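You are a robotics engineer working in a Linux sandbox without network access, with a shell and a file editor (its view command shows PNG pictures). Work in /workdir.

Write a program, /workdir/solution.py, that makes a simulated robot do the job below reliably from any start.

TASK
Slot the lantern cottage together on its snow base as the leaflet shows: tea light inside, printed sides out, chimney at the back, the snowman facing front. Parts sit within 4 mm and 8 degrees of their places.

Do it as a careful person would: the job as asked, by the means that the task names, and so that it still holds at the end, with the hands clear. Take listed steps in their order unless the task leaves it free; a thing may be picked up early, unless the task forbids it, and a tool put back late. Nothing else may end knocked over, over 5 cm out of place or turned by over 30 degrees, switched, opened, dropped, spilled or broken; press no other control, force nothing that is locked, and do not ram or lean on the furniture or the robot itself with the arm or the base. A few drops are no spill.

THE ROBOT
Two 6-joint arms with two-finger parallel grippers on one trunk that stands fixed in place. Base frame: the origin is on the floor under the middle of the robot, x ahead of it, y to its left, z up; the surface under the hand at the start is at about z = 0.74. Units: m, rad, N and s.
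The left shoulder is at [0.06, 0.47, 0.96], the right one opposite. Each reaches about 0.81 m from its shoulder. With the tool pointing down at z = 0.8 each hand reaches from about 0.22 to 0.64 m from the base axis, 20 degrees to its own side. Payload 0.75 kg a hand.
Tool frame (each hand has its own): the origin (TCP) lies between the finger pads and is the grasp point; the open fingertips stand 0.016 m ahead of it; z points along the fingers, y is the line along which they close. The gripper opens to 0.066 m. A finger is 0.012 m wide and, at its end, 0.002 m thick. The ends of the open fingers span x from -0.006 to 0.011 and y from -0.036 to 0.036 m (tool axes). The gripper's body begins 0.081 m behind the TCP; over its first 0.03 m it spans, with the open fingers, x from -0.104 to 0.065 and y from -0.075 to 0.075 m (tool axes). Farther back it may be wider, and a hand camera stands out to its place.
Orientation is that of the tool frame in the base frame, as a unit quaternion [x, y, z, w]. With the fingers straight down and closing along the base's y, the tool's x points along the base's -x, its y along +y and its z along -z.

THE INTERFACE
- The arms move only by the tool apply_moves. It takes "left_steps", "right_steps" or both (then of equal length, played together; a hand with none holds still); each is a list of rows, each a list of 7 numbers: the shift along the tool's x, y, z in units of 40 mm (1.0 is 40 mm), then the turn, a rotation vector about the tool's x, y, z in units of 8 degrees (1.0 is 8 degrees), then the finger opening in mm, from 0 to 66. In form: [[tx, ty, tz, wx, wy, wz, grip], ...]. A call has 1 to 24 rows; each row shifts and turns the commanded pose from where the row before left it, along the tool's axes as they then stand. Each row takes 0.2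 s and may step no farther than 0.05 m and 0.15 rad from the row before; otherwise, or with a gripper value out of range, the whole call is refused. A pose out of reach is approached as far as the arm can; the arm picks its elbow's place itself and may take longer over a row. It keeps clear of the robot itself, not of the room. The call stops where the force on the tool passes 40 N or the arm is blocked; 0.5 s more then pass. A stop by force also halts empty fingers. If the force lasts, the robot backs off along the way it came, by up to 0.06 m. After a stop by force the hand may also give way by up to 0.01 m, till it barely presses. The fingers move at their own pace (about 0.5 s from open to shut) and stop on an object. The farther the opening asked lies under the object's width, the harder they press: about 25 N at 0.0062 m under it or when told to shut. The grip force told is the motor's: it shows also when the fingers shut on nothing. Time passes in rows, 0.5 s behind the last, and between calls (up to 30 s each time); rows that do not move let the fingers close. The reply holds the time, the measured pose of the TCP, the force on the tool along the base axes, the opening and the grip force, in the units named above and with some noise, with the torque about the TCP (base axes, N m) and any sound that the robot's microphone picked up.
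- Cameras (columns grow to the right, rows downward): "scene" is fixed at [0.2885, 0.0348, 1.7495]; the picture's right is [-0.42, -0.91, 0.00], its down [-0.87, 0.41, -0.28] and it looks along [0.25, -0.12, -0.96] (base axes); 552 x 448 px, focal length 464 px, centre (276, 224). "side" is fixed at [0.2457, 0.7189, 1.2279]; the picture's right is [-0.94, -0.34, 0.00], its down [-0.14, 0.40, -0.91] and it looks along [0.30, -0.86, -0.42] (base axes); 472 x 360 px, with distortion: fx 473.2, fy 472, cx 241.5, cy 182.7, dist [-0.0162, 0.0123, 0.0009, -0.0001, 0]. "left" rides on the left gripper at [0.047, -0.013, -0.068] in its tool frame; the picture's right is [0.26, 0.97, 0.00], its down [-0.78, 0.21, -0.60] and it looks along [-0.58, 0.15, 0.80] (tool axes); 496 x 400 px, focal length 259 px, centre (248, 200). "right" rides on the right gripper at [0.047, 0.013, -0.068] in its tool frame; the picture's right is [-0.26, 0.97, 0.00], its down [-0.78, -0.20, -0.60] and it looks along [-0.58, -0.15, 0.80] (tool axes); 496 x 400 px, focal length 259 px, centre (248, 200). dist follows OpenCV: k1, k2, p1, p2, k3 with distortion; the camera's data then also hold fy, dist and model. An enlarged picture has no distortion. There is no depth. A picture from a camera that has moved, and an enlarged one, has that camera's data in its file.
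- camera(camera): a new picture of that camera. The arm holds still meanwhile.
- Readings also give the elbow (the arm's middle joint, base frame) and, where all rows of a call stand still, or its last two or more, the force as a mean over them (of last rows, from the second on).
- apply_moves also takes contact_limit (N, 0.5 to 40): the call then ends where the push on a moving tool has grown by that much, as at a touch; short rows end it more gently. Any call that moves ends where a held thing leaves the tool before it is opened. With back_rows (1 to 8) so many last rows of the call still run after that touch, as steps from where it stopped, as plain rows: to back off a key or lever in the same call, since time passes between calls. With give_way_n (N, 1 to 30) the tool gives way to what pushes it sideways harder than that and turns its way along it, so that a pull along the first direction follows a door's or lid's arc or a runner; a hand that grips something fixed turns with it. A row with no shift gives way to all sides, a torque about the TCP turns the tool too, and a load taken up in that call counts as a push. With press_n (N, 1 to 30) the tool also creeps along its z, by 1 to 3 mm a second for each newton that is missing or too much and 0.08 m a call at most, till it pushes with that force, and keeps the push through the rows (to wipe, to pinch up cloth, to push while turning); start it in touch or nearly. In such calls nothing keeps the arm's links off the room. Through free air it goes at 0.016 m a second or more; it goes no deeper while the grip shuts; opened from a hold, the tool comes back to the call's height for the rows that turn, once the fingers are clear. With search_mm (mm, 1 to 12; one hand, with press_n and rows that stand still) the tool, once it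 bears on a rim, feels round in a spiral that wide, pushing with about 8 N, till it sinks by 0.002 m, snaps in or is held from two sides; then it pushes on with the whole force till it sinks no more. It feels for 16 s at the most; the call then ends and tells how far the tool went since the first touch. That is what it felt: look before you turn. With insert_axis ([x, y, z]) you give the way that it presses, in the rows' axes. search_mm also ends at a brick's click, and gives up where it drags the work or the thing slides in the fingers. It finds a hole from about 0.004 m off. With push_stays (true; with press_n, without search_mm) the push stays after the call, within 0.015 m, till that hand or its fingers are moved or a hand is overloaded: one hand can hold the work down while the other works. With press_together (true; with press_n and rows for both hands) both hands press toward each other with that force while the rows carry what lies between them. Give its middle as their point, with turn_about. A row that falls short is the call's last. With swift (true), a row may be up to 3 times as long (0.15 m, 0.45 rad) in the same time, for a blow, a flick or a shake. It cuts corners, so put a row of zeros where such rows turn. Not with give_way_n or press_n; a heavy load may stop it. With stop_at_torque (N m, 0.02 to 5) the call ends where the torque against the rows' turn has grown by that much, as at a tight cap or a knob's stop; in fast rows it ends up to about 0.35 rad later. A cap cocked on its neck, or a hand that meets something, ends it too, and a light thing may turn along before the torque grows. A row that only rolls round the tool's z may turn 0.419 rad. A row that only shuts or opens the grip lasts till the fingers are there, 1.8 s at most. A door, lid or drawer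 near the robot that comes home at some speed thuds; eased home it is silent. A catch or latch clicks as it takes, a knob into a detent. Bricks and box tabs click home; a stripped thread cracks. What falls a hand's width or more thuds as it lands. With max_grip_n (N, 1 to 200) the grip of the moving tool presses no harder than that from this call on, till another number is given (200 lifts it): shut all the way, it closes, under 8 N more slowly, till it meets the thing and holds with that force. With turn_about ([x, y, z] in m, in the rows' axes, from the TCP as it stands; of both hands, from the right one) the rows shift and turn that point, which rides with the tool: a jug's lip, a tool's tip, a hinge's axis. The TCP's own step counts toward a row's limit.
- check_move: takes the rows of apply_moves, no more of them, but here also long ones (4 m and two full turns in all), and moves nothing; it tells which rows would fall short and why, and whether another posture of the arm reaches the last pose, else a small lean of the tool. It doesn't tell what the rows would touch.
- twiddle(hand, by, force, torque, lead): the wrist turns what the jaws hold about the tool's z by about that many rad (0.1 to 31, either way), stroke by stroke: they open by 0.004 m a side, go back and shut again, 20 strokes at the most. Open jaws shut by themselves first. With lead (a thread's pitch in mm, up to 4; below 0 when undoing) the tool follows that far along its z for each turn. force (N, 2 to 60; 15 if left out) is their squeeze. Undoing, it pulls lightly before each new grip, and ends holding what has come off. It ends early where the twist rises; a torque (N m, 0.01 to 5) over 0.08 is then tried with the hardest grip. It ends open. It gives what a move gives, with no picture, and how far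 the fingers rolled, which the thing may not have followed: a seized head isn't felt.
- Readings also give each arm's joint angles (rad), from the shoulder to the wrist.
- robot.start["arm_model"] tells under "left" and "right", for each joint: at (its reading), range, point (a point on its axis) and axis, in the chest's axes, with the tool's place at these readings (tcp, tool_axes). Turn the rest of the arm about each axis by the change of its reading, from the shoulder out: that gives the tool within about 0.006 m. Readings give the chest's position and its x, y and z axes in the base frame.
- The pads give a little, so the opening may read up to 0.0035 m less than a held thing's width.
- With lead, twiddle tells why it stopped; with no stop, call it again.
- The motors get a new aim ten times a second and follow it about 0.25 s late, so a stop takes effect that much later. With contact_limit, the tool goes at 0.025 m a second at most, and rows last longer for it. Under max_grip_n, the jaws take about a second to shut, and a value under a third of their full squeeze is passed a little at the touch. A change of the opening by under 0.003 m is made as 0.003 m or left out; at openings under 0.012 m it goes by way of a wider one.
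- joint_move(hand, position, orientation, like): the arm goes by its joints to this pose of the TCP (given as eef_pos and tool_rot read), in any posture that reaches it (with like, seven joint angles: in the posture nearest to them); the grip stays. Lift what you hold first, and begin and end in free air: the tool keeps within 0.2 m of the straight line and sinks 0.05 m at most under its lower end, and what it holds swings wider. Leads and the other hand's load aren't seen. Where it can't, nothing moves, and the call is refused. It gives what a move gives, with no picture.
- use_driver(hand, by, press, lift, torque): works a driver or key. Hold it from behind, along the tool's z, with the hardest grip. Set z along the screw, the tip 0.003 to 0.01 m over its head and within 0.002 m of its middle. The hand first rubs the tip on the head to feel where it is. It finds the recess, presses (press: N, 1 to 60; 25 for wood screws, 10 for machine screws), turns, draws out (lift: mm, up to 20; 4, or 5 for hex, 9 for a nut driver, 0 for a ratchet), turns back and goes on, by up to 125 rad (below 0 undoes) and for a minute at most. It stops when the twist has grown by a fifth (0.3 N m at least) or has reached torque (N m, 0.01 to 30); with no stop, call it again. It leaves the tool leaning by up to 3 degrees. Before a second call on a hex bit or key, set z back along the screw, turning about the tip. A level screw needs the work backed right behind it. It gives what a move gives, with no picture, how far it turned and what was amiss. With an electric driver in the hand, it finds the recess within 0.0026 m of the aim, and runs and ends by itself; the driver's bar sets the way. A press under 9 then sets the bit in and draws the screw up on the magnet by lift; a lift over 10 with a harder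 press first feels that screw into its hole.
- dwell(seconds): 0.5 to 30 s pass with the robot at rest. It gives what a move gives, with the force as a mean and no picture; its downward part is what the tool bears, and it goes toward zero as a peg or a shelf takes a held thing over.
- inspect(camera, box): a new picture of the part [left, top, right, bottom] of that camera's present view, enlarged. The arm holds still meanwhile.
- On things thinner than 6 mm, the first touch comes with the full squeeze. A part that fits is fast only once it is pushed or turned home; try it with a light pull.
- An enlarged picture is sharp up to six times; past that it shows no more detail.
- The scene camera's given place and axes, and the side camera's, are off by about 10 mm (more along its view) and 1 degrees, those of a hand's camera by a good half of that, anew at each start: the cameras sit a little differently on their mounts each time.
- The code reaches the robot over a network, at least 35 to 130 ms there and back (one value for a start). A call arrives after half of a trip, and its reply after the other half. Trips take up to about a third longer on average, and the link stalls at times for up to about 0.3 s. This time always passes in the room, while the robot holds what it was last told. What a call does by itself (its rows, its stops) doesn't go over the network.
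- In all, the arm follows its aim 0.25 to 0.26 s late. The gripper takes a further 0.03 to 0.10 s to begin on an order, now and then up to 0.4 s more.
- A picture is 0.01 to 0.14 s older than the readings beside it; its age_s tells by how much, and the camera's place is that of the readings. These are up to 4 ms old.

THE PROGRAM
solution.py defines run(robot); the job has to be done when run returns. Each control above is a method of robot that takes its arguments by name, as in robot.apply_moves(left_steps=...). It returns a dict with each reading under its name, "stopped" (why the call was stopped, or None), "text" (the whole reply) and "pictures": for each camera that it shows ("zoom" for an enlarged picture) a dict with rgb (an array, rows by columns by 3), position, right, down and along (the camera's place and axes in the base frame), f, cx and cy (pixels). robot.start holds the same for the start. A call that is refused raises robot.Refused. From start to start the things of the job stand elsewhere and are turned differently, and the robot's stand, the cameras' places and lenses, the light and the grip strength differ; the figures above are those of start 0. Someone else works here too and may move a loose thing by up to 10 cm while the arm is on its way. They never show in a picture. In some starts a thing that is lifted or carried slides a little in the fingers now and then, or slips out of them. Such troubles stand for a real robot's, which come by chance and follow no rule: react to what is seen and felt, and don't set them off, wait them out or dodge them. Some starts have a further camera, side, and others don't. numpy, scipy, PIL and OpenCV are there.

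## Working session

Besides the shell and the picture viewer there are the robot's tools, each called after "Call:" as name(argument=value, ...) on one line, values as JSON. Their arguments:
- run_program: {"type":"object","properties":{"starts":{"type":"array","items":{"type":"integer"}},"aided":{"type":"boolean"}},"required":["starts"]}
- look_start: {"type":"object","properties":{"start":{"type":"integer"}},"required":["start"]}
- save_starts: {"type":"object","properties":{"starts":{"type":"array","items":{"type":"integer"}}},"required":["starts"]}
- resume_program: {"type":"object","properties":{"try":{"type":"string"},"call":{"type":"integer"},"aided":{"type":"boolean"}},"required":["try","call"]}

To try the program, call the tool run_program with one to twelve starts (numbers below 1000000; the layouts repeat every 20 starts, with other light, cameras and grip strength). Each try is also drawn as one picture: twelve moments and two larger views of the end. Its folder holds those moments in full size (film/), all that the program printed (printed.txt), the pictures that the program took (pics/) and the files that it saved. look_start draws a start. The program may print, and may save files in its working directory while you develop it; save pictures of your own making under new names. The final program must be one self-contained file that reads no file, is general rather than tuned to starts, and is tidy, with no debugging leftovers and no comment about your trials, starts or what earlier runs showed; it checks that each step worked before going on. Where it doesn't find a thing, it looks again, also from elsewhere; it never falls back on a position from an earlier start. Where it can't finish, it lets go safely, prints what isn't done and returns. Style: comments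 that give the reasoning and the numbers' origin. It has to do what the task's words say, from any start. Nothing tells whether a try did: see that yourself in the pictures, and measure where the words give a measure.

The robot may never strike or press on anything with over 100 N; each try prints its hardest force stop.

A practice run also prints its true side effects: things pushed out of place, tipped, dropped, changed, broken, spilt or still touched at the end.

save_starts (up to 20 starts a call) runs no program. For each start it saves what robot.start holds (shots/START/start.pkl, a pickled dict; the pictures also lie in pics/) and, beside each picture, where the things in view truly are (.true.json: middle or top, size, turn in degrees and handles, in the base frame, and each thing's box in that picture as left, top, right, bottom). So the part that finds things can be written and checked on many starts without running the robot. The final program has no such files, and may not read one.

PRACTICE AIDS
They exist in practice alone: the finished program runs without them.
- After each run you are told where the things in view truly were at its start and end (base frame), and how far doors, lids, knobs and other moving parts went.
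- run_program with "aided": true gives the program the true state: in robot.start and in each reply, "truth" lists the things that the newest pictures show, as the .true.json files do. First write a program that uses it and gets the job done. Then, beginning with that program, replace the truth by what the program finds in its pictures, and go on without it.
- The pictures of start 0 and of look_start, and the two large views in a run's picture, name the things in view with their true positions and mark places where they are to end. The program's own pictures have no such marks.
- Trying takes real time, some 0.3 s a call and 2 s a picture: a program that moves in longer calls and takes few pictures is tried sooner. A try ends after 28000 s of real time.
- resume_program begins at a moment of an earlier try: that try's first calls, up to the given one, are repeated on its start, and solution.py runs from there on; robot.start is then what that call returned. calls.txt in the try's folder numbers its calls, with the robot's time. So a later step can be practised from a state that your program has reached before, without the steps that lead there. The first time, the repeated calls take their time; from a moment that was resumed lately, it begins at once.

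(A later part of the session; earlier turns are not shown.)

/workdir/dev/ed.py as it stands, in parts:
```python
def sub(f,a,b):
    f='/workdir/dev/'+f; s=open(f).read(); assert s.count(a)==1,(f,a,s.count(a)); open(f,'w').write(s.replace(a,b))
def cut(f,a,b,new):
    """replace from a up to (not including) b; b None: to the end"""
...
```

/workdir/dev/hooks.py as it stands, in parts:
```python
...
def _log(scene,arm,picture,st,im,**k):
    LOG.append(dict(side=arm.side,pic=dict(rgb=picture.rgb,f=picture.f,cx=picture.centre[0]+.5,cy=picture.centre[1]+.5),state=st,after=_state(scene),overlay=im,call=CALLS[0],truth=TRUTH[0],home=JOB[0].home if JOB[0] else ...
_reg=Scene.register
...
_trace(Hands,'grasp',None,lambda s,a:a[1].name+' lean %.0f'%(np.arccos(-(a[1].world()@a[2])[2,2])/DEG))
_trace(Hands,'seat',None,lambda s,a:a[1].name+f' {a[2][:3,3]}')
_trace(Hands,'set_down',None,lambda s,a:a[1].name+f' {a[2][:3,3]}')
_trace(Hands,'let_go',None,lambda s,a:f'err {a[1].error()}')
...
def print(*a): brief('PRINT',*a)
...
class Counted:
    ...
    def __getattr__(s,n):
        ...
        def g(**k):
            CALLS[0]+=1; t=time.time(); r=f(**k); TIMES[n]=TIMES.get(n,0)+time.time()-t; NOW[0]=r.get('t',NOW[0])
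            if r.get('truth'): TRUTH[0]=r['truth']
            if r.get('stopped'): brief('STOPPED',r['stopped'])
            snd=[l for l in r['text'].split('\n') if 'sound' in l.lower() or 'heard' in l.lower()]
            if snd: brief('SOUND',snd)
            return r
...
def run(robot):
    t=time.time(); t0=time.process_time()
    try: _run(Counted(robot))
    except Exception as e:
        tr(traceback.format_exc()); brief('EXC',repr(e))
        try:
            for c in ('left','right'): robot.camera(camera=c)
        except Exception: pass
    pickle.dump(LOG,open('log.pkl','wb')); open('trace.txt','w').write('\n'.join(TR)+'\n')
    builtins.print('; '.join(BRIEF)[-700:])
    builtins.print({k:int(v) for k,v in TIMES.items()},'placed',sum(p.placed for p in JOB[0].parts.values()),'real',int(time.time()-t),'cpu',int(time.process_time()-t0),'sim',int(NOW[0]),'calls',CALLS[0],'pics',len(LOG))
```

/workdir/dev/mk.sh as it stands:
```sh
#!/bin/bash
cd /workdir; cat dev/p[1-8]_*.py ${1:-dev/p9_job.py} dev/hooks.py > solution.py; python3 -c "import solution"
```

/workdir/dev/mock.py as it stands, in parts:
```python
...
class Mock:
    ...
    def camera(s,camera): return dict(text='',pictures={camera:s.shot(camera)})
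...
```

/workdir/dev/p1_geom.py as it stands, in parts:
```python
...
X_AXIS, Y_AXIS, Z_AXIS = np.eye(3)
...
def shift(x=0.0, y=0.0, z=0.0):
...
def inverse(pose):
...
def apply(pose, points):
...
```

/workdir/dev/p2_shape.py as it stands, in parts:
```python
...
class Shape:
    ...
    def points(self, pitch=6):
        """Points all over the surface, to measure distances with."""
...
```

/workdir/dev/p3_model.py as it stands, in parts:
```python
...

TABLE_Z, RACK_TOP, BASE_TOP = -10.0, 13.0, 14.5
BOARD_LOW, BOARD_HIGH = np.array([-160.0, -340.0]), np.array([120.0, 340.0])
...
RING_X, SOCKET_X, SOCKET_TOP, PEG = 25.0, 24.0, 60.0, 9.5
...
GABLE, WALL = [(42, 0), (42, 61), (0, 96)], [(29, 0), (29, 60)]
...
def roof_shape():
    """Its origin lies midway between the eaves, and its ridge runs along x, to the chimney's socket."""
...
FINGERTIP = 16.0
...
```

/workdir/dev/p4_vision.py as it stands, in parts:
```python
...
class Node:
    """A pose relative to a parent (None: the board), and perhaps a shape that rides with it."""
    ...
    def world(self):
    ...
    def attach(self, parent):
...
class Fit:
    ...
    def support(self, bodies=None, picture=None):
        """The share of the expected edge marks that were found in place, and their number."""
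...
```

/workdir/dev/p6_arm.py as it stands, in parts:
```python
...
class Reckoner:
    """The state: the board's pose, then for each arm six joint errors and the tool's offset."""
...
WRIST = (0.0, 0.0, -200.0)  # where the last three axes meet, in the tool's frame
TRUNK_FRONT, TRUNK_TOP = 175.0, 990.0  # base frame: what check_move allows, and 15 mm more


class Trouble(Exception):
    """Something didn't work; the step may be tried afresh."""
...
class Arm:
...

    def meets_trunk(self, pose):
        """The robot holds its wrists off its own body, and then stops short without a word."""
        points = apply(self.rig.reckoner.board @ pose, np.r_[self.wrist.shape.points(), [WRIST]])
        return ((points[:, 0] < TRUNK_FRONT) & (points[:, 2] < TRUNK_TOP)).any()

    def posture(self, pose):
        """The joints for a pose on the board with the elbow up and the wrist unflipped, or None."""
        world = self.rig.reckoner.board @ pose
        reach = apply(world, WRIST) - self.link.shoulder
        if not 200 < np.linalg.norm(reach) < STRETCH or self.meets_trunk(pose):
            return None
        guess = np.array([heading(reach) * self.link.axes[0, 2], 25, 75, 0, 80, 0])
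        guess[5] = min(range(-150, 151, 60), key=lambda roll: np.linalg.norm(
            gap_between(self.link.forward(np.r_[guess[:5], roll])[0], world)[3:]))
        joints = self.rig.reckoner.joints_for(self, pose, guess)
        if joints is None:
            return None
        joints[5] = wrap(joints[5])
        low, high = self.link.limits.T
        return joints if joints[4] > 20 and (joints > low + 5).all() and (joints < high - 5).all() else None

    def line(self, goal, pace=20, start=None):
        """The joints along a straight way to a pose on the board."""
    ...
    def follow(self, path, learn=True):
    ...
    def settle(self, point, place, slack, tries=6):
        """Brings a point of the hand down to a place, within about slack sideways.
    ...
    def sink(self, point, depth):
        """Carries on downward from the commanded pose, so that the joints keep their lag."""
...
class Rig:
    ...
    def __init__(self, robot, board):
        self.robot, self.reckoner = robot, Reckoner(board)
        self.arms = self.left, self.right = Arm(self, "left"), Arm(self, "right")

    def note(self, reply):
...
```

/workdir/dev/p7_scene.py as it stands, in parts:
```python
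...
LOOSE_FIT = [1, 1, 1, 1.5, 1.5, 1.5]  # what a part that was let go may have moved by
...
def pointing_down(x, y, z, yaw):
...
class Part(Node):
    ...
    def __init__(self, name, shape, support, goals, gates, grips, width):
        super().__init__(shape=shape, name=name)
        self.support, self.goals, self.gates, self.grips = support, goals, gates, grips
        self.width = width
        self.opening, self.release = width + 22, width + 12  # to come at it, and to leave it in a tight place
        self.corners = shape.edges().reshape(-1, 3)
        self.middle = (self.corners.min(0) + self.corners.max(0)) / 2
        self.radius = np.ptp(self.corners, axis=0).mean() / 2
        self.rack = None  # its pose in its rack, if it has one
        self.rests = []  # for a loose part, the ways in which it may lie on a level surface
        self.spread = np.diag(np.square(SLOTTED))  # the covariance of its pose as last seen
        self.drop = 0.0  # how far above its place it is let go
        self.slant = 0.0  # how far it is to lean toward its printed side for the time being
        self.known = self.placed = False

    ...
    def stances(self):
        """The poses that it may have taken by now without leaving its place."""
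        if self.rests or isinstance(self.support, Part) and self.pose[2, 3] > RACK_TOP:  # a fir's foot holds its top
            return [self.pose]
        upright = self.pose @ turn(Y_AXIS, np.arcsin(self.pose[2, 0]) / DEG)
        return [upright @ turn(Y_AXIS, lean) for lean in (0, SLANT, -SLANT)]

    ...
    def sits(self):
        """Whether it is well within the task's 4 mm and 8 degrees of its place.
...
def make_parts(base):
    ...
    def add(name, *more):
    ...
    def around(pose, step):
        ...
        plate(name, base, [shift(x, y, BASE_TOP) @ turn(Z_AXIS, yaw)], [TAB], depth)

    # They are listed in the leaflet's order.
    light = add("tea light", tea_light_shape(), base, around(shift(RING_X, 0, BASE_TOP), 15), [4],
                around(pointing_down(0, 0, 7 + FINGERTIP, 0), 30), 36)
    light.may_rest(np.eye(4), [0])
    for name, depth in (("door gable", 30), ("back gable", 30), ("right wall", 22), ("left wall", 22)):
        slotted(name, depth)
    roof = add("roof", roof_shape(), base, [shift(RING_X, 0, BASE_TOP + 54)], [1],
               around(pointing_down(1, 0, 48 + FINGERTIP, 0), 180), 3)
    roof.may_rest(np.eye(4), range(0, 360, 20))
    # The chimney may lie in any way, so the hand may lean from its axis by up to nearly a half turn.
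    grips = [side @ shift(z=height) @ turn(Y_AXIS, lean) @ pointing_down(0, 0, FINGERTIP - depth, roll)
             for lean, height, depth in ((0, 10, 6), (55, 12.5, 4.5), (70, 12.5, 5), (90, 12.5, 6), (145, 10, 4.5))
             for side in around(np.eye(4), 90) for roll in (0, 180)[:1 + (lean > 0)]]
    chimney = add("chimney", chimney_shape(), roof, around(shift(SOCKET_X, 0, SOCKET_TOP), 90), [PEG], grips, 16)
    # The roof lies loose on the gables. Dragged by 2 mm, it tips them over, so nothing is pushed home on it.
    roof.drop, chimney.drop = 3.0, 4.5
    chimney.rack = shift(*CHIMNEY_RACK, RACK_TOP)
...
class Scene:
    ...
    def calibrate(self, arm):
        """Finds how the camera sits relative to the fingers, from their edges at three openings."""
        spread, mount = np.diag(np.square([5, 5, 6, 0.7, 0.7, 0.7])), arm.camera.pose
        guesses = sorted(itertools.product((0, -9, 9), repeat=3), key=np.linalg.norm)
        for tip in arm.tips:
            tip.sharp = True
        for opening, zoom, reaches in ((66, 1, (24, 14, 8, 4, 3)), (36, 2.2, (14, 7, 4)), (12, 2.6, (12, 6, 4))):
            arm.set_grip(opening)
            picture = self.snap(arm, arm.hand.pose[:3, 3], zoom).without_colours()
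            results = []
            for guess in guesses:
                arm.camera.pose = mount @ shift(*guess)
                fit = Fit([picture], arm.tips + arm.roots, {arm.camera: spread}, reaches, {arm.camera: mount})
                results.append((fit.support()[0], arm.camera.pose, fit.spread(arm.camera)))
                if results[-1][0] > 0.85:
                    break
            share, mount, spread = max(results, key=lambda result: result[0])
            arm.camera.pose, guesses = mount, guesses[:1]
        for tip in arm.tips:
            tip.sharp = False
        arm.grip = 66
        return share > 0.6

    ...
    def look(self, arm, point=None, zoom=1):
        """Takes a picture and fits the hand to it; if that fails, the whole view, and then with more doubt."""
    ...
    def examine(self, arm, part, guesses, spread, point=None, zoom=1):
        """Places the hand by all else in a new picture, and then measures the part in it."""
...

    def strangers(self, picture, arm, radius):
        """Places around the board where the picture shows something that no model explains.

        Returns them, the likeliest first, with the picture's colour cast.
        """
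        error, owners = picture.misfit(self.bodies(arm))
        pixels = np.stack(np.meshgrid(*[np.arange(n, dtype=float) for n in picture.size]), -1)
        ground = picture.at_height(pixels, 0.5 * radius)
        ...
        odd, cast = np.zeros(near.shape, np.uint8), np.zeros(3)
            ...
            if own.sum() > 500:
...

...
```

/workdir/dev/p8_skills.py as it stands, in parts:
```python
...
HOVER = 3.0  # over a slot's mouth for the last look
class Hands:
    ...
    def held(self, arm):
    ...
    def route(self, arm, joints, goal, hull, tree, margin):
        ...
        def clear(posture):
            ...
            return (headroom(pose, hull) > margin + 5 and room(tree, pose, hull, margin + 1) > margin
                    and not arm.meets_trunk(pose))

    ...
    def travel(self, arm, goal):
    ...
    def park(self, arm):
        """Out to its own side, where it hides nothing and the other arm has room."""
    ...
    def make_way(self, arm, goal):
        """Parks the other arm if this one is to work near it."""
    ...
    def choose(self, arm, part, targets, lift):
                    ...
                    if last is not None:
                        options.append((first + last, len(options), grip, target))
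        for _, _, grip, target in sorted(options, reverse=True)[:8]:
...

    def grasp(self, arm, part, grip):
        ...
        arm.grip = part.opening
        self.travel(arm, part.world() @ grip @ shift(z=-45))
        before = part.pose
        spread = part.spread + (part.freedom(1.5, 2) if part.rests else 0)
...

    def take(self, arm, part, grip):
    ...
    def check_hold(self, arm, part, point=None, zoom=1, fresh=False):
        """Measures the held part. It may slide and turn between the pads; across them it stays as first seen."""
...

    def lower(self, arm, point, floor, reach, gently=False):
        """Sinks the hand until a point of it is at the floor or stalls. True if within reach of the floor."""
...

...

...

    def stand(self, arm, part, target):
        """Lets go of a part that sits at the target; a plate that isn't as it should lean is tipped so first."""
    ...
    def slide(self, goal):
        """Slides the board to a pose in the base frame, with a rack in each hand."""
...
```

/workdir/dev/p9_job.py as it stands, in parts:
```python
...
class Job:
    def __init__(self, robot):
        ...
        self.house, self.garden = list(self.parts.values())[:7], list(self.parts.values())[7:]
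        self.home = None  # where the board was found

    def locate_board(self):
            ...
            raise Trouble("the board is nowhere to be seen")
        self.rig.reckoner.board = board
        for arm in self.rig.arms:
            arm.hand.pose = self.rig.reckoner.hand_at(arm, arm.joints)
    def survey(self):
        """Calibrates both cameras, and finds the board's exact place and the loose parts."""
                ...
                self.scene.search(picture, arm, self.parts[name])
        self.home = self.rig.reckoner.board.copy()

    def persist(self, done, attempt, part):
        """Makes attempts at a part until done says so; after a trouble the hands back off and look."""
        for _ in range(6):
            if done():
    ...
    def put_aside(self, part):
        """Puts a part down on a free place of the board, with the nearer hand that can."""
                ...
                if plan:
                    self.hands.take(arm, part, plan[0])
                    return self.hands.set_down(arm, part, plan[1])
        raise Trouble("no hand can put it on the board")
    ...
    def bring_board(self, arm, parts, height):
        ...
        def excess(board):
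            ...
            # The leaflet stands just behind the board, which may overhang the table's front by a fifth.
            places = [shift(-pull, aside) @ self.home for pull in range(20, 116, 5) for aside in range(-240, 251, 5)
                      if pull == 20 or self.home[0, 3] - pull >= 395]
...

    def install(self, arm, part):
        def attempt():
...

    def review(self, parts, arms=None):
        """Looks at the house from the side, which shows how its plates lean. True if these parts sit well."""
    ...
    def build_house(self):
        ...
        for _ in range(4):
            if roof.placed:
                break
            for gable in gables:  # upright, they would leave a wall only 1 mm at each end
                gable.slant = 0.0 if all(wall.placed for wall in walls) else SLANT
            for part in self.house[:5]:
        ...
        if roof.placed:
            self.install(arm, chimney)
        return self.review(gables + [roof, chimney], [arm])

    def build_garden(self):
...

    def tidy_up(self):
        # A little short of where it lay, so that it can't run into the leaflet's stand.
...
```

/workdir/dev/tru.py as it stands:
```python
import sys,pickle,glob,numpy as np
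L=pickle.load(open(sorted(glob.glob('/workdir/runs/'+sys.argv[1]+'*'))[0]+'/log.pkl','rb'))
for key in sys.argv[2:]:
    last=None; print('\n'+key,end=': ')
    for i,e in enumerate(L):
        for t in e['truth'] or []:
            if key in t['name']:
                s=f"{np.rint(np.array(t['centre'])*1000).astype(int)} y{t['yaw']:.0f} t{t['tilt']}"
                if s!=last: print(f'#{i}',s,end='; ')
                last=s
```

```bash
cd /workdir; cat > /tmp/e.py <<'E'
import sys; sys.path.insert(0,'/workdir/dev')
from ed import sub,cut
# --- arm
sub('p6_arm.py','''TRUNK_FRONT, TRUNK_TOP = 175.0, 990.0  # base frame: what check_move allows, and 15 mm more
''','''TRUNK_FRONT, TRUNK_TOP = 175.0, 990.0  # base frame: what check_move allows, and 15 mm more
WALL_SIDE = 578.0  # the room's wall is 600 mm to the right of where the base is found; less a margin
''')
cut('p6_arm.py','    def meets_trunk(','    def posture(','''    def barred(self, pose):
        """The wrist would meet the room's wall, or the trunk, where the robot stops short without a word."""
        x, y, z = apply(self.rig.reckoner.board @ pose, np.r_[self.wrist.shape.points(), [WRIST]]).T
        return ((x < TRUNK_FRONT) & (z < TRUNK_TOP) | (y < self.rig.home[1, 3] - WALL_SIDE)).any()

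''')
sub('p6_arm.py','self.meets_trunk(pose)','self.barred(pose)')
sub('p8_skills.py','arm.meets_trunk(pose)','arm.barred(pose)')
sub('p6_arm.py','''        self.robot, self.reckoner = robot, Reckoner(board)
''','''        self.robot, self.reckoner = robot, Reckoner(board)
        self.home = board  # where the board lay at first
''')
# --- scene
sub('p7_scene.py','''        self.rack = None  # its pose''','''        self.lead = np.array([0, 0, self.corners[:, 2].min()])  # the point that meets a gate first
        self.vain = []  # the grips at which a hand has failed to arrive
        self.rack = None  # its pose''')
sub('p7_scene.py','''        if self.rests or isinstance''','''        if self.name == "roof":  # it slides along its ridge
            return [self.pose @ shift(x) for x in (0, 5, -5)]
        if self.rests or isinstance''')
sub('p7_scene.py','''    roof = add("roof", roof_shape(), base, [shift(RING_X, 0, BASE_TOP + 54)], [1],
               around(pointing_down(1, 0, 48 + FINGERTIP, 0), 180), 3)
''','''    # A block under the ridge, 13.7 mm deep, goes between the gables with 2 mm to spare at each end.
    roof = add("roof", roof_shape(), base, [shift(RING_X, 0, BASE_TOP + 54)], [13.7],
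               around(pointing_down(1, 0, 48 + FINGERTIP, 0), 180), 3)
    roof.lead = np.array([0, 0, 28.2])
''')
sub('p7_scene.py','''    def strangers(self''','''    def check(self, arm, part):
        """Looks whether a part that was put in its place sits there."""
        share, _ = self.examine(arm, part, part.stances(), LOOSE_FIT)
        part.placed = share > 0.42 and part.sits()
        return part.placed

    def strangers(self''')
# --- skills
sub('p8_skills.py','''                arm.grip = 66
                self.travel(arm, pose)''','''                arm.grip = 0 if self.held(arm) else 66
                self.travel(arm, pose)''')
sub('p8_skills.py','''                        options.append((first + last, len(options), grip, target))''','''                        failures = sum(grip is vain for vain in part.vain)
                        options.append((first + last - 30 * failures, len(options), grip, target))''')
sub('p8_skills.py','''        self.travel(arm, part.world() @ grip @ shift(z=-45))
''','''        part.vain.append(grip)
        self.travel(arm, part.world() @ grip @ shift(z=-45))
        part.vain.pop()
''')
cut('p8_skills.py','    def lower(','    def stand(','''    def lower(self, arm, point, floor, reach):
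        """Sinks the hand until a point of it is at the floor or stalls. True if within reach of the floor."""
        def left():
            return apply(arm.hand.pose, point)[2] - floor

        owed = 0.0  # commanded but not gone, which presses with about 1.5 N a mm
        while left() > 1 and owed < (3 if left() < reach else 7.5):
            before = left()
            step = min(before + 1.5, 9 if owed < 3 else 3)
            arm.sink(point, step)
            owed = max(owed + step - (before - left()), 0)
        return left() < reach

    def ease_in(self, arm, point, gate, floor):
        """Sinks a point of the hand through a gate with hardly a push. False if it stalls on the rim."""
        for height, least in ((gate - 3.2, 1.7), (floor, 2.6)):  # a chamfer lets it go 1.3 mm in vain
            arm.sink(point, max(apply(arm.hand.pose, point)[2] - height, 0.5))
            if apply(arm.hand.pose, point)[2] > gate - least:
                return False
        return True

    def seat(self, arm, part, place, gates):
        """Lowers the held part through the gates until it sits at the place, and lets go."""
        def above(height):
            return shift(z=height) @ place.world() @ inverse(part.pose)

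        def check_support():
            if isinstance(place.parent, Part) and not self.scene.check(arm, place.parent):
                raise Trouble(f"the {place.parent.name} has left its place")

        self.make_way(arm, place.world())
        entry = max(gates[0], GABLE[1][1] * ("wall" in part.name))  # a wall must first pass the gables
        self.travel(arm, above(entry + 13))
        self.check_hold(arm, part)
        check_support()
        path = arm.line(above(entry + HOVER + 3), 6)
        if entry > gates[0]:
            path += arm.line(above(gates[0] + HOVER + 3), 8, path[-1])[1:]
        arm.follow(path)
        for gate, stop in zip(gates, [gate + HOVER + 3 for gate in gates[1:]] + [part.drop]):
            for offset in ((0, 0), (0, 0), (0, 1.3), (0, -1.3), (1, 0), (-1, 0), (0, 2.6), (0, -2.6)):
                mouth = apply(place.world(), part.lead + gate * Z_AXIS)
                self.check_hold(arm, part, mouth, 1 if part.name == "roof" else 2.5)
                point, floor = apply(part.pose, part.lead), mouth[2] - gate + stop
                arm.settle(point, apply(place.world(), part.lead + (*offset, gate + HOVER)), 0.6 if part.drop else 0.8)
                if (self.ease_in(arm, point, mouth[2], floor) if part.drop
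                        else self.lower(arm, point, floor, max(0.55 * (gate - stop), 2.5))):
                    break
                arm.follow(arm.line(above(gate + HOVER + 4), 4), learn=False)
                check_support()
            else:
                raise Trouble(f"the {part.name} doesn't go in")
        self.stand(arm, part, place.world())

''')
# --- job
sub('p9_job.py','''        self.home = None  # where the board was found
''','''        self.surveyed = False
''')
sub('p9_job.py','''        self.rig.reckoner.board = board
''','''        self.rig.reckoner.board = self.rig.home = board
''')
sub('p9_job.py','''        self.home = self.rig.reckoner.board.copy()
''','''        self.rig.home, self.surveyed = self.rig.reckoner.board, True
''')
cut('p9_job.py','            places = [shift(-pull','    def install(','''            home = self.rig.home
            places = [shift(-pull, aside) @ home for pull in range(20, 116, 5) for aside in range(-240, 251, 5)
                      if pull == 20 or home[0, 3] - pull >= 395]
            self.hands.slide(min(places, key=lambda place: 50 * max(excess(place), 0)
                                 + np.linalg.norm(place[:2, 3] - home[:2, 3])))

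    def empty_hands(self):
        """A held plate goes back into its rack, and a loose part onto the board."""
        for arm in self.rig.arms:
            for part in self.hands.held(arm):
                def attempt():
                    if part.rests:
                        return self.put_aside(part)
                    return self.hands.seat(arm, part, Node(part.rack), [RACK_DEPTH])

                self.persist(lambda: part.parent is None, attempt, part, 2)

''')
sub('p9_job.py','''    def persist(self, done, attempt, part):
        """Makes attempts at a part until done says so; after a trouble the hands back off and look."""
        for _ in range(6):''','''    def persist(self, done, attempt, part, tries=6):
        """Makes attempts at a part until done says so; after a trouble the hands back off and look."""
        for _ in range(tries):''')
cut('p9_job.py','''                self.hands.take(arm, part, plan[0])
                self.hands.seat(''','    def review(','''                place = Node(plan[1])
                place.attach(part.support)
                self.hands.take(arm, part, plan[0])
                self.hands.seat(arm, part, place, part.gates)
            self.scene.check(arm, part)

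        self.persist(lambda: part.placed or isinstance(part.support, Part) and not part.support.placed, attempt, part)
        self.empty_hands()

''')
sub('p9_job.py','''        if roof.placed:
            self.install(arm, chimney)
        return self.review(gables + [roof, chimney], [arm])
''','''        self.install(arm, chimney)
        self.review(gables + [roof, chimney], [arm])
''')
cut('p9_job.py','    def tidy_up(',None,'''    def return_board(self):
        # A little short of where it lay, so that it can't run into the leaflet's stand.
        place = shift(-15) @ self.rig.home
        if np.linalg.norm((place - self.rig.reckoner.board)[:2, 3]) > 20:
            self.hands.slide(place)

    def advance(self):
        """Does the first stage that is still open. True once the finished cottage has passed a last look."""
        self.empty_hands()
        if not self.surveyed:
            self.survey()
        elif not all(part.placed for part in self.house):
            self.build_house()
        elif not all(part.placed for part in self.garden):
            self.build_garden()
        else:
            self.return_board()
            return self.review(self.house[1:3] + self.house[5:] + self.garden)
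        return False

    def wind_up(self):
        """Leaves nothing in the hands, the board where it was, and the arms clear."""
        steps = [self.empty_hands, self.return_board] if self.surveyed else []
        for step in steps + [lambda arm=arm: self.hands.park(arm) for arm in self.rig.arms]:
            try:
                step()
            except Trouble as trouble:
                print(f"While winding up: {trouble}")


def run(robot):
    job, troubles = Job(robot), 0
    for _ in range(14):  # four stages, if nothing has to be done again
        try:
            if job.advance():
                break
        except Trouble as trouble:
            print(trouble)
            troubles += 1
            if troubles == 4:
                break
    job.wind_up()
    missing = [name for name, part in job.parts.items() if not part.placed]
    print(f"Not in place: {', '.join(missing)}." if missing else "The cottage is built.")
''')
sub('p3_model.py','TABLE_Z, RACK_TOP, BASE_TOP = -10.0, 13.0, 14.5','TABLE_Z, RACK_TOP, RACK_DEPTH, BASE_TOP = -10.0, 13.0, 10.0, 14.5')
sub('hooks.py',"home=JOB[0].home if JOB[0] else None","home=JOB[0].rig.home if JOB[0] else None")
sub('hooks.py',"f' {a[2][:3,3]}')\n_trace(Hands,'set_down'","f' {a[2].world()[:3,3]}')\n_trace(Hands,'set_down'")
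sub('hooks.py',"            if r.get('truth')","            if NOW[0]>1150 and n=='camera': raise RuntimeError('time cap')\n            if r.get('truth')")
sub('hooks.py',"for c in ('left','right'): robot.camera(camera=c)","for c in ('left','right','scene'): robot.camera(camera=c)")
E
python3 /tmp/e.py && bash dev/mk.sh && export OMP_NUM_THREADS=1 && time (echo 0 17 | xargs -n1 -P2 python3 dev/mock.py); nproc
```

```text
c364 PRINT The cottage is built.
{'apply_moves': 8, 'camera': 5, 'inspect': 1} placed 13 real 136 cpu 132 sim 505 calls 364 pics 107
layout 17 sim 505 close {'[456.3 150.1 7': 10, 'fence [-55.1  ': 10} maxerr [1.  1.1 0.  0.9 2.  0.5] ['456.3 150.1 751.', ' 456.3 -224.9  7', '556.3 -39.9 751.']
c479 PRINT The cottage is built.
{'apply_moves': 10, 'camera': 7, 'inspect': 1} placed 13 real 182 cpu 178 sim 662 calls 479 pics 147
layout 0 sim 662 close {'[455.8 150.8 7': 10, 'fence [-55.2  ': 11} maxerr [1.3 0.8 0.  1.8 1.9 2.7] ['455.8 150.8 751.', ' 455.8 -224.2  7', '555.8 -39.2 751.', '455.8 150.8 751.', '555.8 -39.2 751.']
1
real	3m3.868s
user	5m1.180s
sys	0m12.083s
```

```bash
cd /workdir; grep -nE "sits.*False|\*\*\*|^review|  review" runs/mock0_/trace.txt | head -20
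```

```text
120:review c136 t183 
124:  sits c139 door gable False [ 3.2  0.1 -0.1  0.3  4.6 -0.2]
126:  sits c139 back gable False [-3.2 -0.3  0.1  0.4 -4.2 -0.1]
134:  sits c142 door gable False [ 3.6 -0.4  0.   0.3  4.6 -0.1]
136:  sits c142 back gable False [-2.8 -0.8 -0.5  0.2 -4.1 -0.1]
137:  review c142 False
154:review c160 t212 
165:  review c163 True
200:review c196 t255 
211:  review c199 True
342:review c357 t483 
348:  sits c361 back gable False [-1.4  0.4 -0.   0.9 -2.3 -0.2]
368:  sits c364 back gable False [-3.1  0.3  0.1  1.5 -4.1 -0.2]
369:  review c364 False
417:review c419 t578 
428:  review c422 True
463:review c456 t624 
474:  review c459 True
483:review c474 t652 
506:  review c477 True
```

Call:
run_program(starts=[20,21,27,30,38,39], aided=true)

```text
start 20: the program ran to its end; ended at 909 s after 556 calls; force stops 0; side effects: none; picture: runs/029_start20/film.png
truly, at the start (base frame, m): back gable middle [0.65, 0.245, 0.807], turned -90.0 degrees; door gable middle [0.65, 0.14, 0.807], turned -90.0 degrees; side wall middle [0.57, 0.245, 0.788], turned -90.0 degrees; side wall middle [0.57, 0.15, 0.788], turned -90.0 degrees; tall fir foot middle [0.65, -0.225, 0.786], turned -90.0 degrees; tall fir top middle [0.65, -0.32, 0.801], turned -90.0 degrees; short fir foot middle [0.57, -0.225, 0.78], turned -90.0 degrees; short fir top middle [0.57, -0.32, 0.791], turned -90.0 degrees; picket fence middle [0.48, -0.23, 0.774], turned -90.0 degrees; snowman middle [0.48, -0.32, 0.783], turned -90.0 degrees; battery tea light middle [0.45, 0.127, 0.767], turned 114.0 degrees; snowy roof middle [0.441, 0.217, 0.775], turned 172.0 degrees; chimney middle [0.445, -0.11, 0.768], turned -90.0 degrees; blue project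 board middle [0.55, -0.04, 0.751], turned -90.0 degrees; snow base middle [0.57, -0.04, 0.759], turned -90.0 degrees
truly, at the end (base frame, m): back gable middle [0.611, -0.047, 0.809], turned 91.0 degrees; door gable middle [0.548, -0.048, 0.809], turned -89.0 degrees; side wall middle [0.579, -0.007, 0.79], turned -179.0 degrees; side wall middle [0.58, -0.085, 0.791], turned 1.0 degrees; tall fir foot middle [0.578, 0.04, 0.788], turned -89.0 degrees; tall fir top middle [0.577, 0.04, 0.812], turned -179.0 degrees; short fir foot middle [0.572, -0.135, 0.782], turned -89.0 degrees; short fir top middle [0.572, -0.136, 0.802], turned 1.0 degrees; picket fence middle [0.499, 0.011, 0.776], turned -89.0 degrees; snowman middle [0.504, -0.104, 0.785], turned -89.0 degrees; battery tea light middle [0.58, -0.048, 0.781], turned 101.0 degrees; snowy roof middle [0.58, -0.048, 0.849], turned -89.0 degrees; chimney middle [0.604, -0.047, 0.885], turned -89.0 degrees; folded red t-shirt middle [0.545, 0.655, 0.771], turned -89.0 degrees; folded red t-shirt middle [0.555, 0.659, 0.75], turned -91.0 degrees
ail 40; c285 seat TROUBLE the roof has left its place; c285 PRINT chimney: the roof has left its place; c306 PRINT door gable: the left arm can't bring it to its place; c306 PRINT door gable: the left arm can't bring it to its place; c306 PRINT door gable: the left arm can't bring it to its place; c306 PRINT door gable: the left arm can't bring it to its place; c306 PRINT door gable: the left arm can't bring it to its place; c306 PRINT door gable: the left arm can't bring it to its place; c306 PRINT the door gable doesn't get to its place; c495 travel TROUBLE there is no clear way for the right arm; c495 PRINT snowman: there is no clear way for the right arm; c556 PRINT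 The cottage is built.
{'apply_moves': 1448, 'camera': 142, 'inspect': 44} placed 13 real 1785 cpu 147 sim 908 calls 556 pics 158

start 21: the program ran to its end; ended at 1153 s after 745 calls; force stops 0; side effects: none; picture: runs/029_start21/film.png
truly, at the start (base frame, m): back gable middle [0.5, 0.245, 0.807], turned -90.0 degrees; door gable middle [0.5, 0.14, 0.807], turned -90.0 degrees; side wall middle [0.42, 0.245, 0.788], turned -90.0 degrees; side wall middle [0.42, 0.15, 0.788], turned -90.0 degrees; tall fir foot middle [0.5, -0.225, 0.786], turned -90.0 degrees; tall fir top middle [0.5, -0.32, 0.801], turned -90.0 degrees; short fir foot middle [0.42, -0.225, 0.78], turned -90.0 degrees; short fir top middle [0.42, -0.32, 0.791], turned -90.0 degrees; picket fence middle [0.33, -0.23, 0.774], turned -90.0 degrees; snowman middle [0.33, -0.32, 0.783], turned -90.0 degrees; battery tea light middle [0.302, 0.137, 0.767], turned -130.0 degrees; snowy roof middle [0.32, 0.23, 0.78], turned -90.0 degrees; chimney middle [0.317, -0.126, 0.764], turned 28.0 degrees; snow base middle [0.42, -0.04, 0.759], turned -90.0 degrees; blue project board middle [0.4, -0.04, 0.751], turned -90.0 degrees
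truly, at the end (base frame, m): back gable middle [0.477, 0.37, 0.807], turned -90.0 degrees; door gable middle [0.436, 0.05, 0.783], turned -174.0 degrees; side wall middle [0.397, 0.371, 0.788], turned -90.0 degrees; side wall middle [0.397, 0.276, 0.788], turned -90.0 degrees; tall fir foot middle [0.475, -0.1, 0.786], turned -90.0 degrees; tall fir top middle [0.475, -0.195, 0.801], turned -90.0 degrees; short fir foot middle [0.395, -0.099, 0.78], turned -90.0 degrees; short fir top middle [0.395, -0.194, 0.791], turned -90.0 degrees; picket fence middle [0.305, -0.104, 0.774], turned -90.0 degrees; snowman middle [0.305, -0.194, 0.783], turned -90.0 degrees; battery tea light middle [0.422, 0.085, 0.781], turned -86.0 degrees; snowy roof middle [0.297, 0.356, 0.78], turned -90.0 degrees; chimney middle [0.292, 0.0, 0.764], turned 28.0 degrees; blue project board middle [0.376, 0.086, 0.751], turned -90.0 degrees; snow base middle [0.396, 0.085, 0.759], turned -90.0 degrees
where to be seen; c654 find TROUBLE the door gable is nowhere to be seen; c654 PRINT door gable: the door gable is nowhere to be seen; c674 find TROUBLE the door gable is nowhere to be seen; c674 PRINT door gable: the door gable is nowhere to be seen; c694 find TROUBLE the door gable is nowhere to be seen; c694 PRINT door gable: the door gable is nowhere to be seen; c714 find TROUBLE the door gable is nowhere to be seen; c714 PRINT door gable: the door gable is nowhere to be seen; c734 find TROUBLE the door gable is nowhere to be seen; c734 PRINT door gable: the door gable is nowhere to be seen; c734 PRINT door gable: the door gable doesn't get to its place; c742 EXC RuntimeError('time cap')
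{'apply_moves': 1646, 'camera': 297, 'inspect': 28} placed 1 real 2217 cpu 232 sim 1153 calls 742 pics 539

start 27: the program ran to its end; ended at 694 s after 434 calls; force stops 0; side effects: none; picture: runs/029_start27/film.png
truly, at the start (base frame, m): back gable middle [0.6, 0.145, 0.807], turned -90.0 degrees; door gable middle [0.6, 0.04, 0.807], turned -90.0 degrees; side wall middle [0.52, 0.145, 0.788], turned -90.0 degrees; side wall middle [0.52, 0.05, 0.788], turned -90.0 degrees; tall fir foot middle [0.6, -0.325, 0.786], turned -90.0 degrees; tall fir top middle [0.6, -0.42, 0.801], turned -90.0 degrees; short fir foot middle [0.52, -0.325, 0.78], turned -90.0 degrees; short fir top middle [0.52, -0.42, 0.791], turned -90.0 degrees; picket fence middle [0.43, -0.33, 0.774], turned -90.0 degrees; snowman middle [0.43, -0.42, 0.783], turned -90.0 degrees; battery tea light middle [0.415, 0.025, 0.767], turned 90.0 degrees; snowy roof middle [0.353, 0.12, 0.775], turned 2.0 degrees; chimney middle [0.395, -0.21, 0.768], turned -90.0 degrees; blue project board middle [0.5, -0.14, 0.751], turned -90.0 degrees; snow base middle [0.52, -0.14, 0.759], turned -90.0 degrees
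truly, at the end (base frame, m): back gable middle [0.564, -0.148, 0.809], turned 90.0 degrees; door gable middle [0.501, -0.148, 0.809], turned -90.0 degrees; side wall middle [0.533, -0.107, 0.79], turned 180.0 degrees; side wall middle [0.533, -0.189, 0.79], turned 0.0 degrees; tall fir foot middle [0.533, -0.06, 0.788], turned -90.0 degrees; tall fir top middle [0.533, -0.061, 0.813], turned -1.0 degrees; short fir foot middle [0.522, -0.236, 0.782], turned -90.0 degrees; short fir top middle [0.522, -0.236, 0.802], turned -1.0 degrees; picket fence middle [0.453, -0.088, 0.776], turned -90.0 degrees; snowman middle [0.456, -0.203, 0.785], turned -90.0 degrees; battery tea light middle [0.534, -0.149, 0.781], turned 137.0 degrees; snowy roof middle [0.532, -0.148, 0.849], turned -90.0 degrees; chimney middle [0.555, -0.148, 0.885], turned -91.0 degrees; blue project board middle [0.487, -0.148, 0.751], turned -90.0 degrees; snow base middle [0.508, -0.148, 0.759], turned -90.0 degrees
c127 regfail 32; c147 regfail 38; c303 regfail 84; c434 PRINT The cottage is built.
{'apply_moves': 1092, 'camera': 106, 'inspect': 34} placed 13 real 1346 cpu 105 sim 694 calls 434 pics 118

start 30: the program ran to its end; ended at 804 s after 517 calls; force stops 0; side effects: none; picture: runs/029_start30/film.png
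truly, at the start (base frame, m): back gable middle [0.55, 0.145, 0.807], turned -90.0 degrees; door gable middle [0.55, 0.04, 0.807], turned -90.0 degrees; side wall middle [0.47, 0.145, 0.788], turned -90.0 degrees; side wall middle [0.47, 0.05, 0.788], turned -90.0 degrees; tall fir foot middle [0.55, -0.325, 0.786], turned -90.0 degrees; tall fir top middle [0.55, -0.42, 0.801], turned -90.0 degrees; short fir foot middle [0.47, -0.325, 0.78], turned -90.0 degrees; short fir top middle [0.47, -0.42, 0.791], turned -90.0 degrees; picket fence middle [0.38, -0.33, 0.774], turned -90.0 degrees; snowman middle [0.38, -0.42, 0.783], turned -90.0 degrees; battery tea light middle [0.365, 0.025, 0.767], turned 90.0 degrees; snowy roof middle [0.322, 0.128, 0.78], turned -131.0 degrees; chimney middle [0.345, -0.21, 0.768], turned -90.0 degrees; snow base middle [0.47, -0.14, 0.759], turned -90.0 degrees; blue project board middle [0.45, -0.14, 0.751], turned -90.0 degrees; leaflet middle [0.732, -0.175, 0.873], turned -90.0 degrees
truly, at the end (base frame, m): back gable middle [0.513, -0.143, 0.809], turned 90.0 degrees; door gable middle [0.449, -0.143, 0.809], turned -90.0 degrees; side wall middle [0.481, -0.103, 0.79], turned -180.0 degrees; side wall middle [0.482, -0.184, 0.79], turned 0.0 degrees; tall fir foot middle [0.481, -0.055, 0.788], turned -90.0 degrees; tall fir top middle [0.48, -0.055, 0.812], turned 0.0 degrees; short fir foot middle [0.472, -0.231, 0.782], turned -89.0 degrees; short fir top middle [0.472, -0.231, 0.802], turned 1.0 degrees; picket fence middle [0.401, -0.084, 0.776], turned -89.0 degrees; snowman middle [0.405, -0.198, 0.785], turned -90.0 degrees; battery tea light middle [0.482, -0.144, 0.781], turned 78.0 degrees; snowy roof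 middle [0.481, -0.143, 0.849], turned -90.0 degrees; chimney middle [0.505, -0.143, 0.885], turned -90.0 degrees; folded red t-shirt middle [0.445, 0.555, 0.771], turned -89.0 degrees; blue project board middle [0.436, -0.144, 0.751], turned -90.0 degrees; snow base middle [0.456, -0.143, 0.759], turned -90.0 degrees
c88 regfail 21; c94 regfail 23; c104 regfail 25; c119 seat TROUBLE the door gable doesn't go in; c119 PRINT door gable: the door gable doesn't go in; c249 regfail 55; c517 PRINT The cottage is built.
{'apply_moves': 1392, 'camera': 108, 'inspect': 46} placed 13 real 1675 cpu 115 sim 804 calls 517 pics 128

start 38: the program ran to its end; ended at 711 s after 439 calls; force stops 0; side effects: none; picture: runs/029_start38/film.png
truly, at the start (base frame, m): back gable middle [0.6, 0.245, 0.807], turned -90.0 degrees; door gable middle [0.6, 0.14, 0.807], turned -90.0 degrees; side wall middle [0.52, 0.245, 0.788], turned -90.0 degrees; side wall middle [0.52, 0.15, 0.788], turned -90.0 degrees; tall fir foot middle [0.6, -0.225, 0.786], turned -90.0 degrees; tall fir top middle [0.6, -0.32, 0.801], turned -90.0 degrees; short fir foot middle [0.52, -0.225, 0.78], turned -90.0 degrees; short fir top middle [0.52, -0.32, 0.791], turned -90.0 degrees; picket fence middle [0.43, -0.23, 0.774], turned -90.0 degrees; snowman middle [0.43, -0.32, 0.783], turned -90.0 degrees; battery tea light middle [0.409, 0.131, 0.767], turned -119.0 degrees; snowy roof middle [0.42, 0.23, 0.78], turned -90.0 degrees; chimney middle [0.348, -0.126, 0.752], turned -14.0 degrees; snow base middle [0.52, -0.04, 0.759], turned -90.0 degrees; blue project board middle [0.5, -0.04, 0.751], turned -90.0 degrees; leaflet middle [0.772, 0.031, 0.873], turned -85.0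 degrees
truly, at the end (base frame, m): back gable middle [0.565, -0.037, 0.809], turned 92.0 degrees; door gable middle [0.502, -0.04, 0.809], turned -88.0 degrees; side wall middle [0.532, 0.002, 0.79], turned -178.0 degrees; side wall middle [0.535, -0.079, 0.79], turned 2.0 degrees; tall fir foot middle [0.53, 0.049, 0.788], turned -88.0 degrees; tall fir top middle [0.531, 0.049, 0.812], turned 2.0 degrees; short fir foot middle [0.526, -0.127, 0.782], turned -88.0 degrees; short fir top middle [0.526, -0.127, 0.802], turned 2.0 degrees; picket fence middle [0.451, 0.019, 0.776], turned -88.0 degrees; snowman middle [0.458, -0.096, 0.785], turned -88.0 degrees; battery tea light middle [0.534, -0.039, 0.781], turned -41.0 degrees; snowy roof middle [0.534, -0.039, 0.849], turned -88.0 degrees; chimney middle [0.558, -0.037, 0.885], turned -88.0 degrees; folded red t-shirt middle [0.495, 0.655, 0.771], turned -89.0 degrees; folded red t-shirt middle [0.505, 0.659, 0.75], turned -91.0 degrees
c138 regfail 38; c147 regfail 40; c169 regfail 46; c309 regfail 86; c439 PRINT The cottage is built.
{'apply_moves': 1121, 'camera': 107, 'inspect': 32} placed 13 real 1379 cpu 112 sim 711 calls 439 pics 120

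start 39: the program ran to its end; ended at 648 s after 380 calls; force stops 0; side effects: none; picture: runs/029_start39/film.png
truly, at the start (base frame, m): back gable middle [0.5, 0.195, 0.807], turned -90.0 degrees; door gable middle [0.5, 0.09, 0.807], turned -90.0 degrees; side wall middle [0.42, 0.195, 0.788], turned -90.0 degrees; side wall middle [0.42, 0.1, 0.788], turned -90.0 degrees; tall fir foot middle [0.5, -0.275, 0.786], turned -90.0 degrees; tall fir top middle [0.5, -0.37, 0.801], turned -90.0 degrees; short fir foot middle [0.42, -0.275, 0.78], turned -90.0 degrees; short fir top middle [0.42, -0.37, 0.791], turned -90.0 degrees; picket fence middle [0.33, -0.28, 0.774], turned -90.0 degrees; snowman middle [0.33, -0.37, 0.783], turned -90.0 degrees; battery tea light middle [0.315, 0.075, 0.767], turned 90.0 degrees; snowy roof middle [0.352, 0.191, 0.78], turned 107.0 degrees; chimney middle [0.295, -0.16, 0.768], turned -90.0 degrees; snow base middle [0.42, -0.09, 0.759], turned -90.0 degrees; blue project board middle [0.4, -0.09, 0.751], turned -90.0 degrees; leaflet middle [0.698, -0.068, 0.873], turned -100.0 degrees
truly, at the end (base frame, m): back gable middle [0.464, -0.094, 0.809], turned 91.0 degrees; door gable middle [0.401, -0.095, 0.809], turned -90.0 degrees; side wall middle [0.433, -0.055, 0.79], turned -180.0 degrees; side wall middle [0.433, -0.136, 0.79], turned 0.0 degrees; tall fir foot middle [0.432, -0.007, 0.788], turned -90.0 degrees; tall fir top middle [0.432, -0.007, 0.812], turned 0.0 degrees; short fir foot middle [0.424, -0.183, 0.782], turned -90.0 degrees; short fir top middle [0.424, -0.183, 0.802], turned 0.0 degrees; picket fence middle [0.352, -0.035, 0.776], turned -90.0 degrees; snowman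 middle [0.356, -0.151, 0.785], turned -90.0 degrees; battery tea light middle [0.432, -0.095, 0.781], turned 137.0 degrees; snowy roof middle [0.431, -0.095, 0.849], turned -90.0 degrees; chimney middle [0.455, -0.095, 0.885], turned -180.0 degrees; snow base middle [0.408, -0.095, 0.759], turned -90.0 degrees; blue project board middle [0.388, -0.095, 0.751], turned -90.0 degrees
c127 regfail 32; c253 regfail 70; c380 PRINT The cottage is built.
{'apply_moves': 1030, 'camera': 102, 'inspect': 28} placed 13 real 1269 cpu 95 sim 648 calls 380 pics 104
```

```bash
cd /workdir; awk '/grasp.*door gable/{p=1} p{print; n++} n>40{exit}' runs/029_start21/trace.txt | cut -c1-200; python3 dev/tru.py 029_start21 "door gable" | cut -c1-1200
```

```text
grasp c52 t85 door gable lean 0
  travel c53 l to [ 80. 180. 140.] err [ 2.1  0.4  2.6 -0.3 -0.5  0.1] t89
  #14 c54 l z1.0 ok 0.91/264 dh [-0.3  0.1  0.4  0.1 -0.  -0.1] | door gable 0.82/32 [ 0.2  0.1  0.  -0.   0.  -0.1]
  set_grip c56 l 0 -> 1.7
  #15 c58 l z1.0 ok 0.94/174 dh [-0.1  0.2 -0.4  0.   0.  -0. ] | door gable 0.63/29 [ 0.3 -0.2 -0.1 -0.2 -0.2 -0. ]
seat c58 t95 door gable [-6.1 -0.  14.5]
  travel c59 l to [ -6.2  -0.3 118.4] err [ 1.5 -2.2  4.2 -0.3 -0.8 -0. ] t100
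  #16 c60 l z1.0 ok 0.86/225 dh [ 0.4  0.3 -0.5  0.1 -0.  -0. ] | door gable 0.68/32 [-0.  -0.1 -0.4 -0.1  0.   0. ]
  #17 c62 l z2.5 ok 0.63/168 dh [ 0.3  0.  -0.1 -0.  -0.  -0. ] | door gable 0.74/79 [ 0.1 -1.4  0.7 -1.3 -0.   0. ]
  settle c64 True [ 1.7 -2.3  1.8] [-0.7  0.1 -0.5]
  sink c65 9.0 -> [-5.1  0.1 13.8] F [-6.8  6.9  5.9]
  sink c66 3.0 -> [-4.4 -3.2 12.5] F [-7.3  6.5  6.8]
  sink c67 3.0 -> [-4.8 -4.4 12.1] F [-5.1  4.6  9.4]
  #18 c69 l z2.5 ok 0.52/143 dh [ 0.3  0.   0.3 -0.  -0.  -0. ] | door gable 0.78/120 [ 0.1  4.   0.9  3.2 -0.1  0. ]
  settle c71 True [ 1.5 -2.5  0.1] [ 0.3 -0.7 -0.2]
  sink c72 9.0 -> [-4.5 -0.8 12.2] F [-6.9  7.8  5.3]
  sink c73 3.0 -> [-3.9 -2.2 11.6] F [-8.4  9.   7.7]
  sink c74 3.0 -> [-3.5 -2.5 11.6] F [-7.1  8.3 12.1]
  #19 c76 l z2.5 ok 0.51/144 dh [ 0.1  0.  -0.1 -0.1 -0.  -0.1] | door gable 0.66/67 [-0.   1.4  0.8  0.9  0.  -0. ]
  settle c78 True [ 0.5 -1.5  0.2] [ 0.4 -0.7  0.6]
  sink c79 9.0 -> [-4.8  0.6 13.1] F [-6.7  6.5  7.4]
  sink c80 3.0 -> [-4.8 -1.3 12.3] F [-5.   5.5  9.2]
  sink c81 3.0 -> [-3.7 -1.7 12.3] F [-7.3  8.2 11.7]
  #20 c83 l z2.5 ok 0.53/164 dh [ 0.1 -0.1  0.2  0.  -0.   0.1] | door gable 0.78/126 [ 0.   3.   0.8  2.5 -0.1 -0. ]
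  settle c87 True [ 1.  -3.4 -1.1] [-0.4  0.   2.3] [-0.4  1.2  1.7] [0.1 0.1 0.4]
  sink c88 9.0 -> [-4.7 -2.4 12.8] F [-5.7  6.3  6.5]
  sink c89 3.0 -> [-3.6 -3.4 12.6] F [-7.7 10.1  7.5]
  sink c90 3.0 -> [-3.  -3.7 12.4] F [-3.9  7.  12.8]
  #21 c92 l z2.5 ok 0.51/162 dh [-0.1 -0.   0.3 -0.  -0.   0. ] | door gable 0.63/70 [ 0.1  1.9 -0.1  1.6 -0.  -0. ]
  settle c95 True [ 0.5 -2.8  1.7] [1.4 1.2 0. ] [-0.1  0.  -0.1]
  sink c96 9.0 -> [-4.6 -1.  13.4] F [-5.2  6.8  5.8]
  sink c97 3.0 -> [-3.8 -3.4 12.1] F [-7.   7.2  6.7]
  sink c98 3.0 -> [-3.7 -3.5 12.1] F [-6.8  5.7 11.1]
  #22 c100 l z2.5 FAIL 0.48/145 dh [0. 0. 0. 0. 0. 0.]
*** regfail 22
  #23 c101 l z1.0 ok 0.79/233 dh [ 0.   0.   0.1  0.1 -0.   0.1] | door gable 0.70/35 [-0.   1.1  0.2  0.7  0.  -0. ]
  settle c104 True [ 0.7 -3.3 -0.7] [-0.9 -0.7  1.6] [-0.6 -0.5  1.2]
  sink c105 9.0 -> [-4.8 -1.4 12.9] F [-5.5  6.6  6.4]
  sink c106 3.0 -> [-4.5 -2.9 12.6] F [-4.5  6.2 10.5]
  #24 c108 l z2.5 ok 0.50/150 dh [-0.2  0.1  0.  -0.  -0.   0. ] | door gable 0.80/130 [ 0.2  3.5  0.3  3.2 -0.2 -0. ]
  settle c111 True [ 0.9 -2.8 -1.2] [-0.1 -1.4  1.2] [-0.5  0.   0.7]

door gable: #0 [500 140 807] y-90 t0; #7 [476 265 807] y-90 t0; #15 [474 266 836] y-90 t0; #16 [391  83 834] y-90 t1; #17 [390  85 823] y-90 t1; #18 [388  88 820] y-90 t5; #19 [389  87 821] y-90 t4; #20 [390  89 819] y-90 t6; #21 [390  88 820] y-90 t5; #22 [389  89 819] y-90 t6; #23 [389  89 820] y-90 t6; #24 [390  88 819] y-90 t7; #25 [389  87 820] y-90 t5; #26 [386  90 862] y-90 t4; #27 [387  89 864] y-90 t4; #28 [390  84 833] y-91 t4; #29 [387  88 822] y-91 t5; #30 [387  91 820] y-90 t8; #31 [387  89 820] y-90 t10; #32 [387  89 822] y-91 t11; #33 [388  89 821] y-91 t12; #34 [388  90 821] y-91 t11; #35 [386  89 821] y-91 t12; #36 [387  90 821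] y-91 t13; #37 [385  92 867] y-91 t17; #39 [389  88 831] y-91 t15; #40 [386  90 822] y-92 t15; #41 [387  91 823] y-91 t20; #42 [387  93 823] y-92 t27; #44 [387  92 824] y-92 t32; #46 [387  98 824] y-95 t55; #48 [385  99 870] y-96 t55; #49 [436  50 783] y-174 t110; #411 [436  50 783] y-174 t109; 
```

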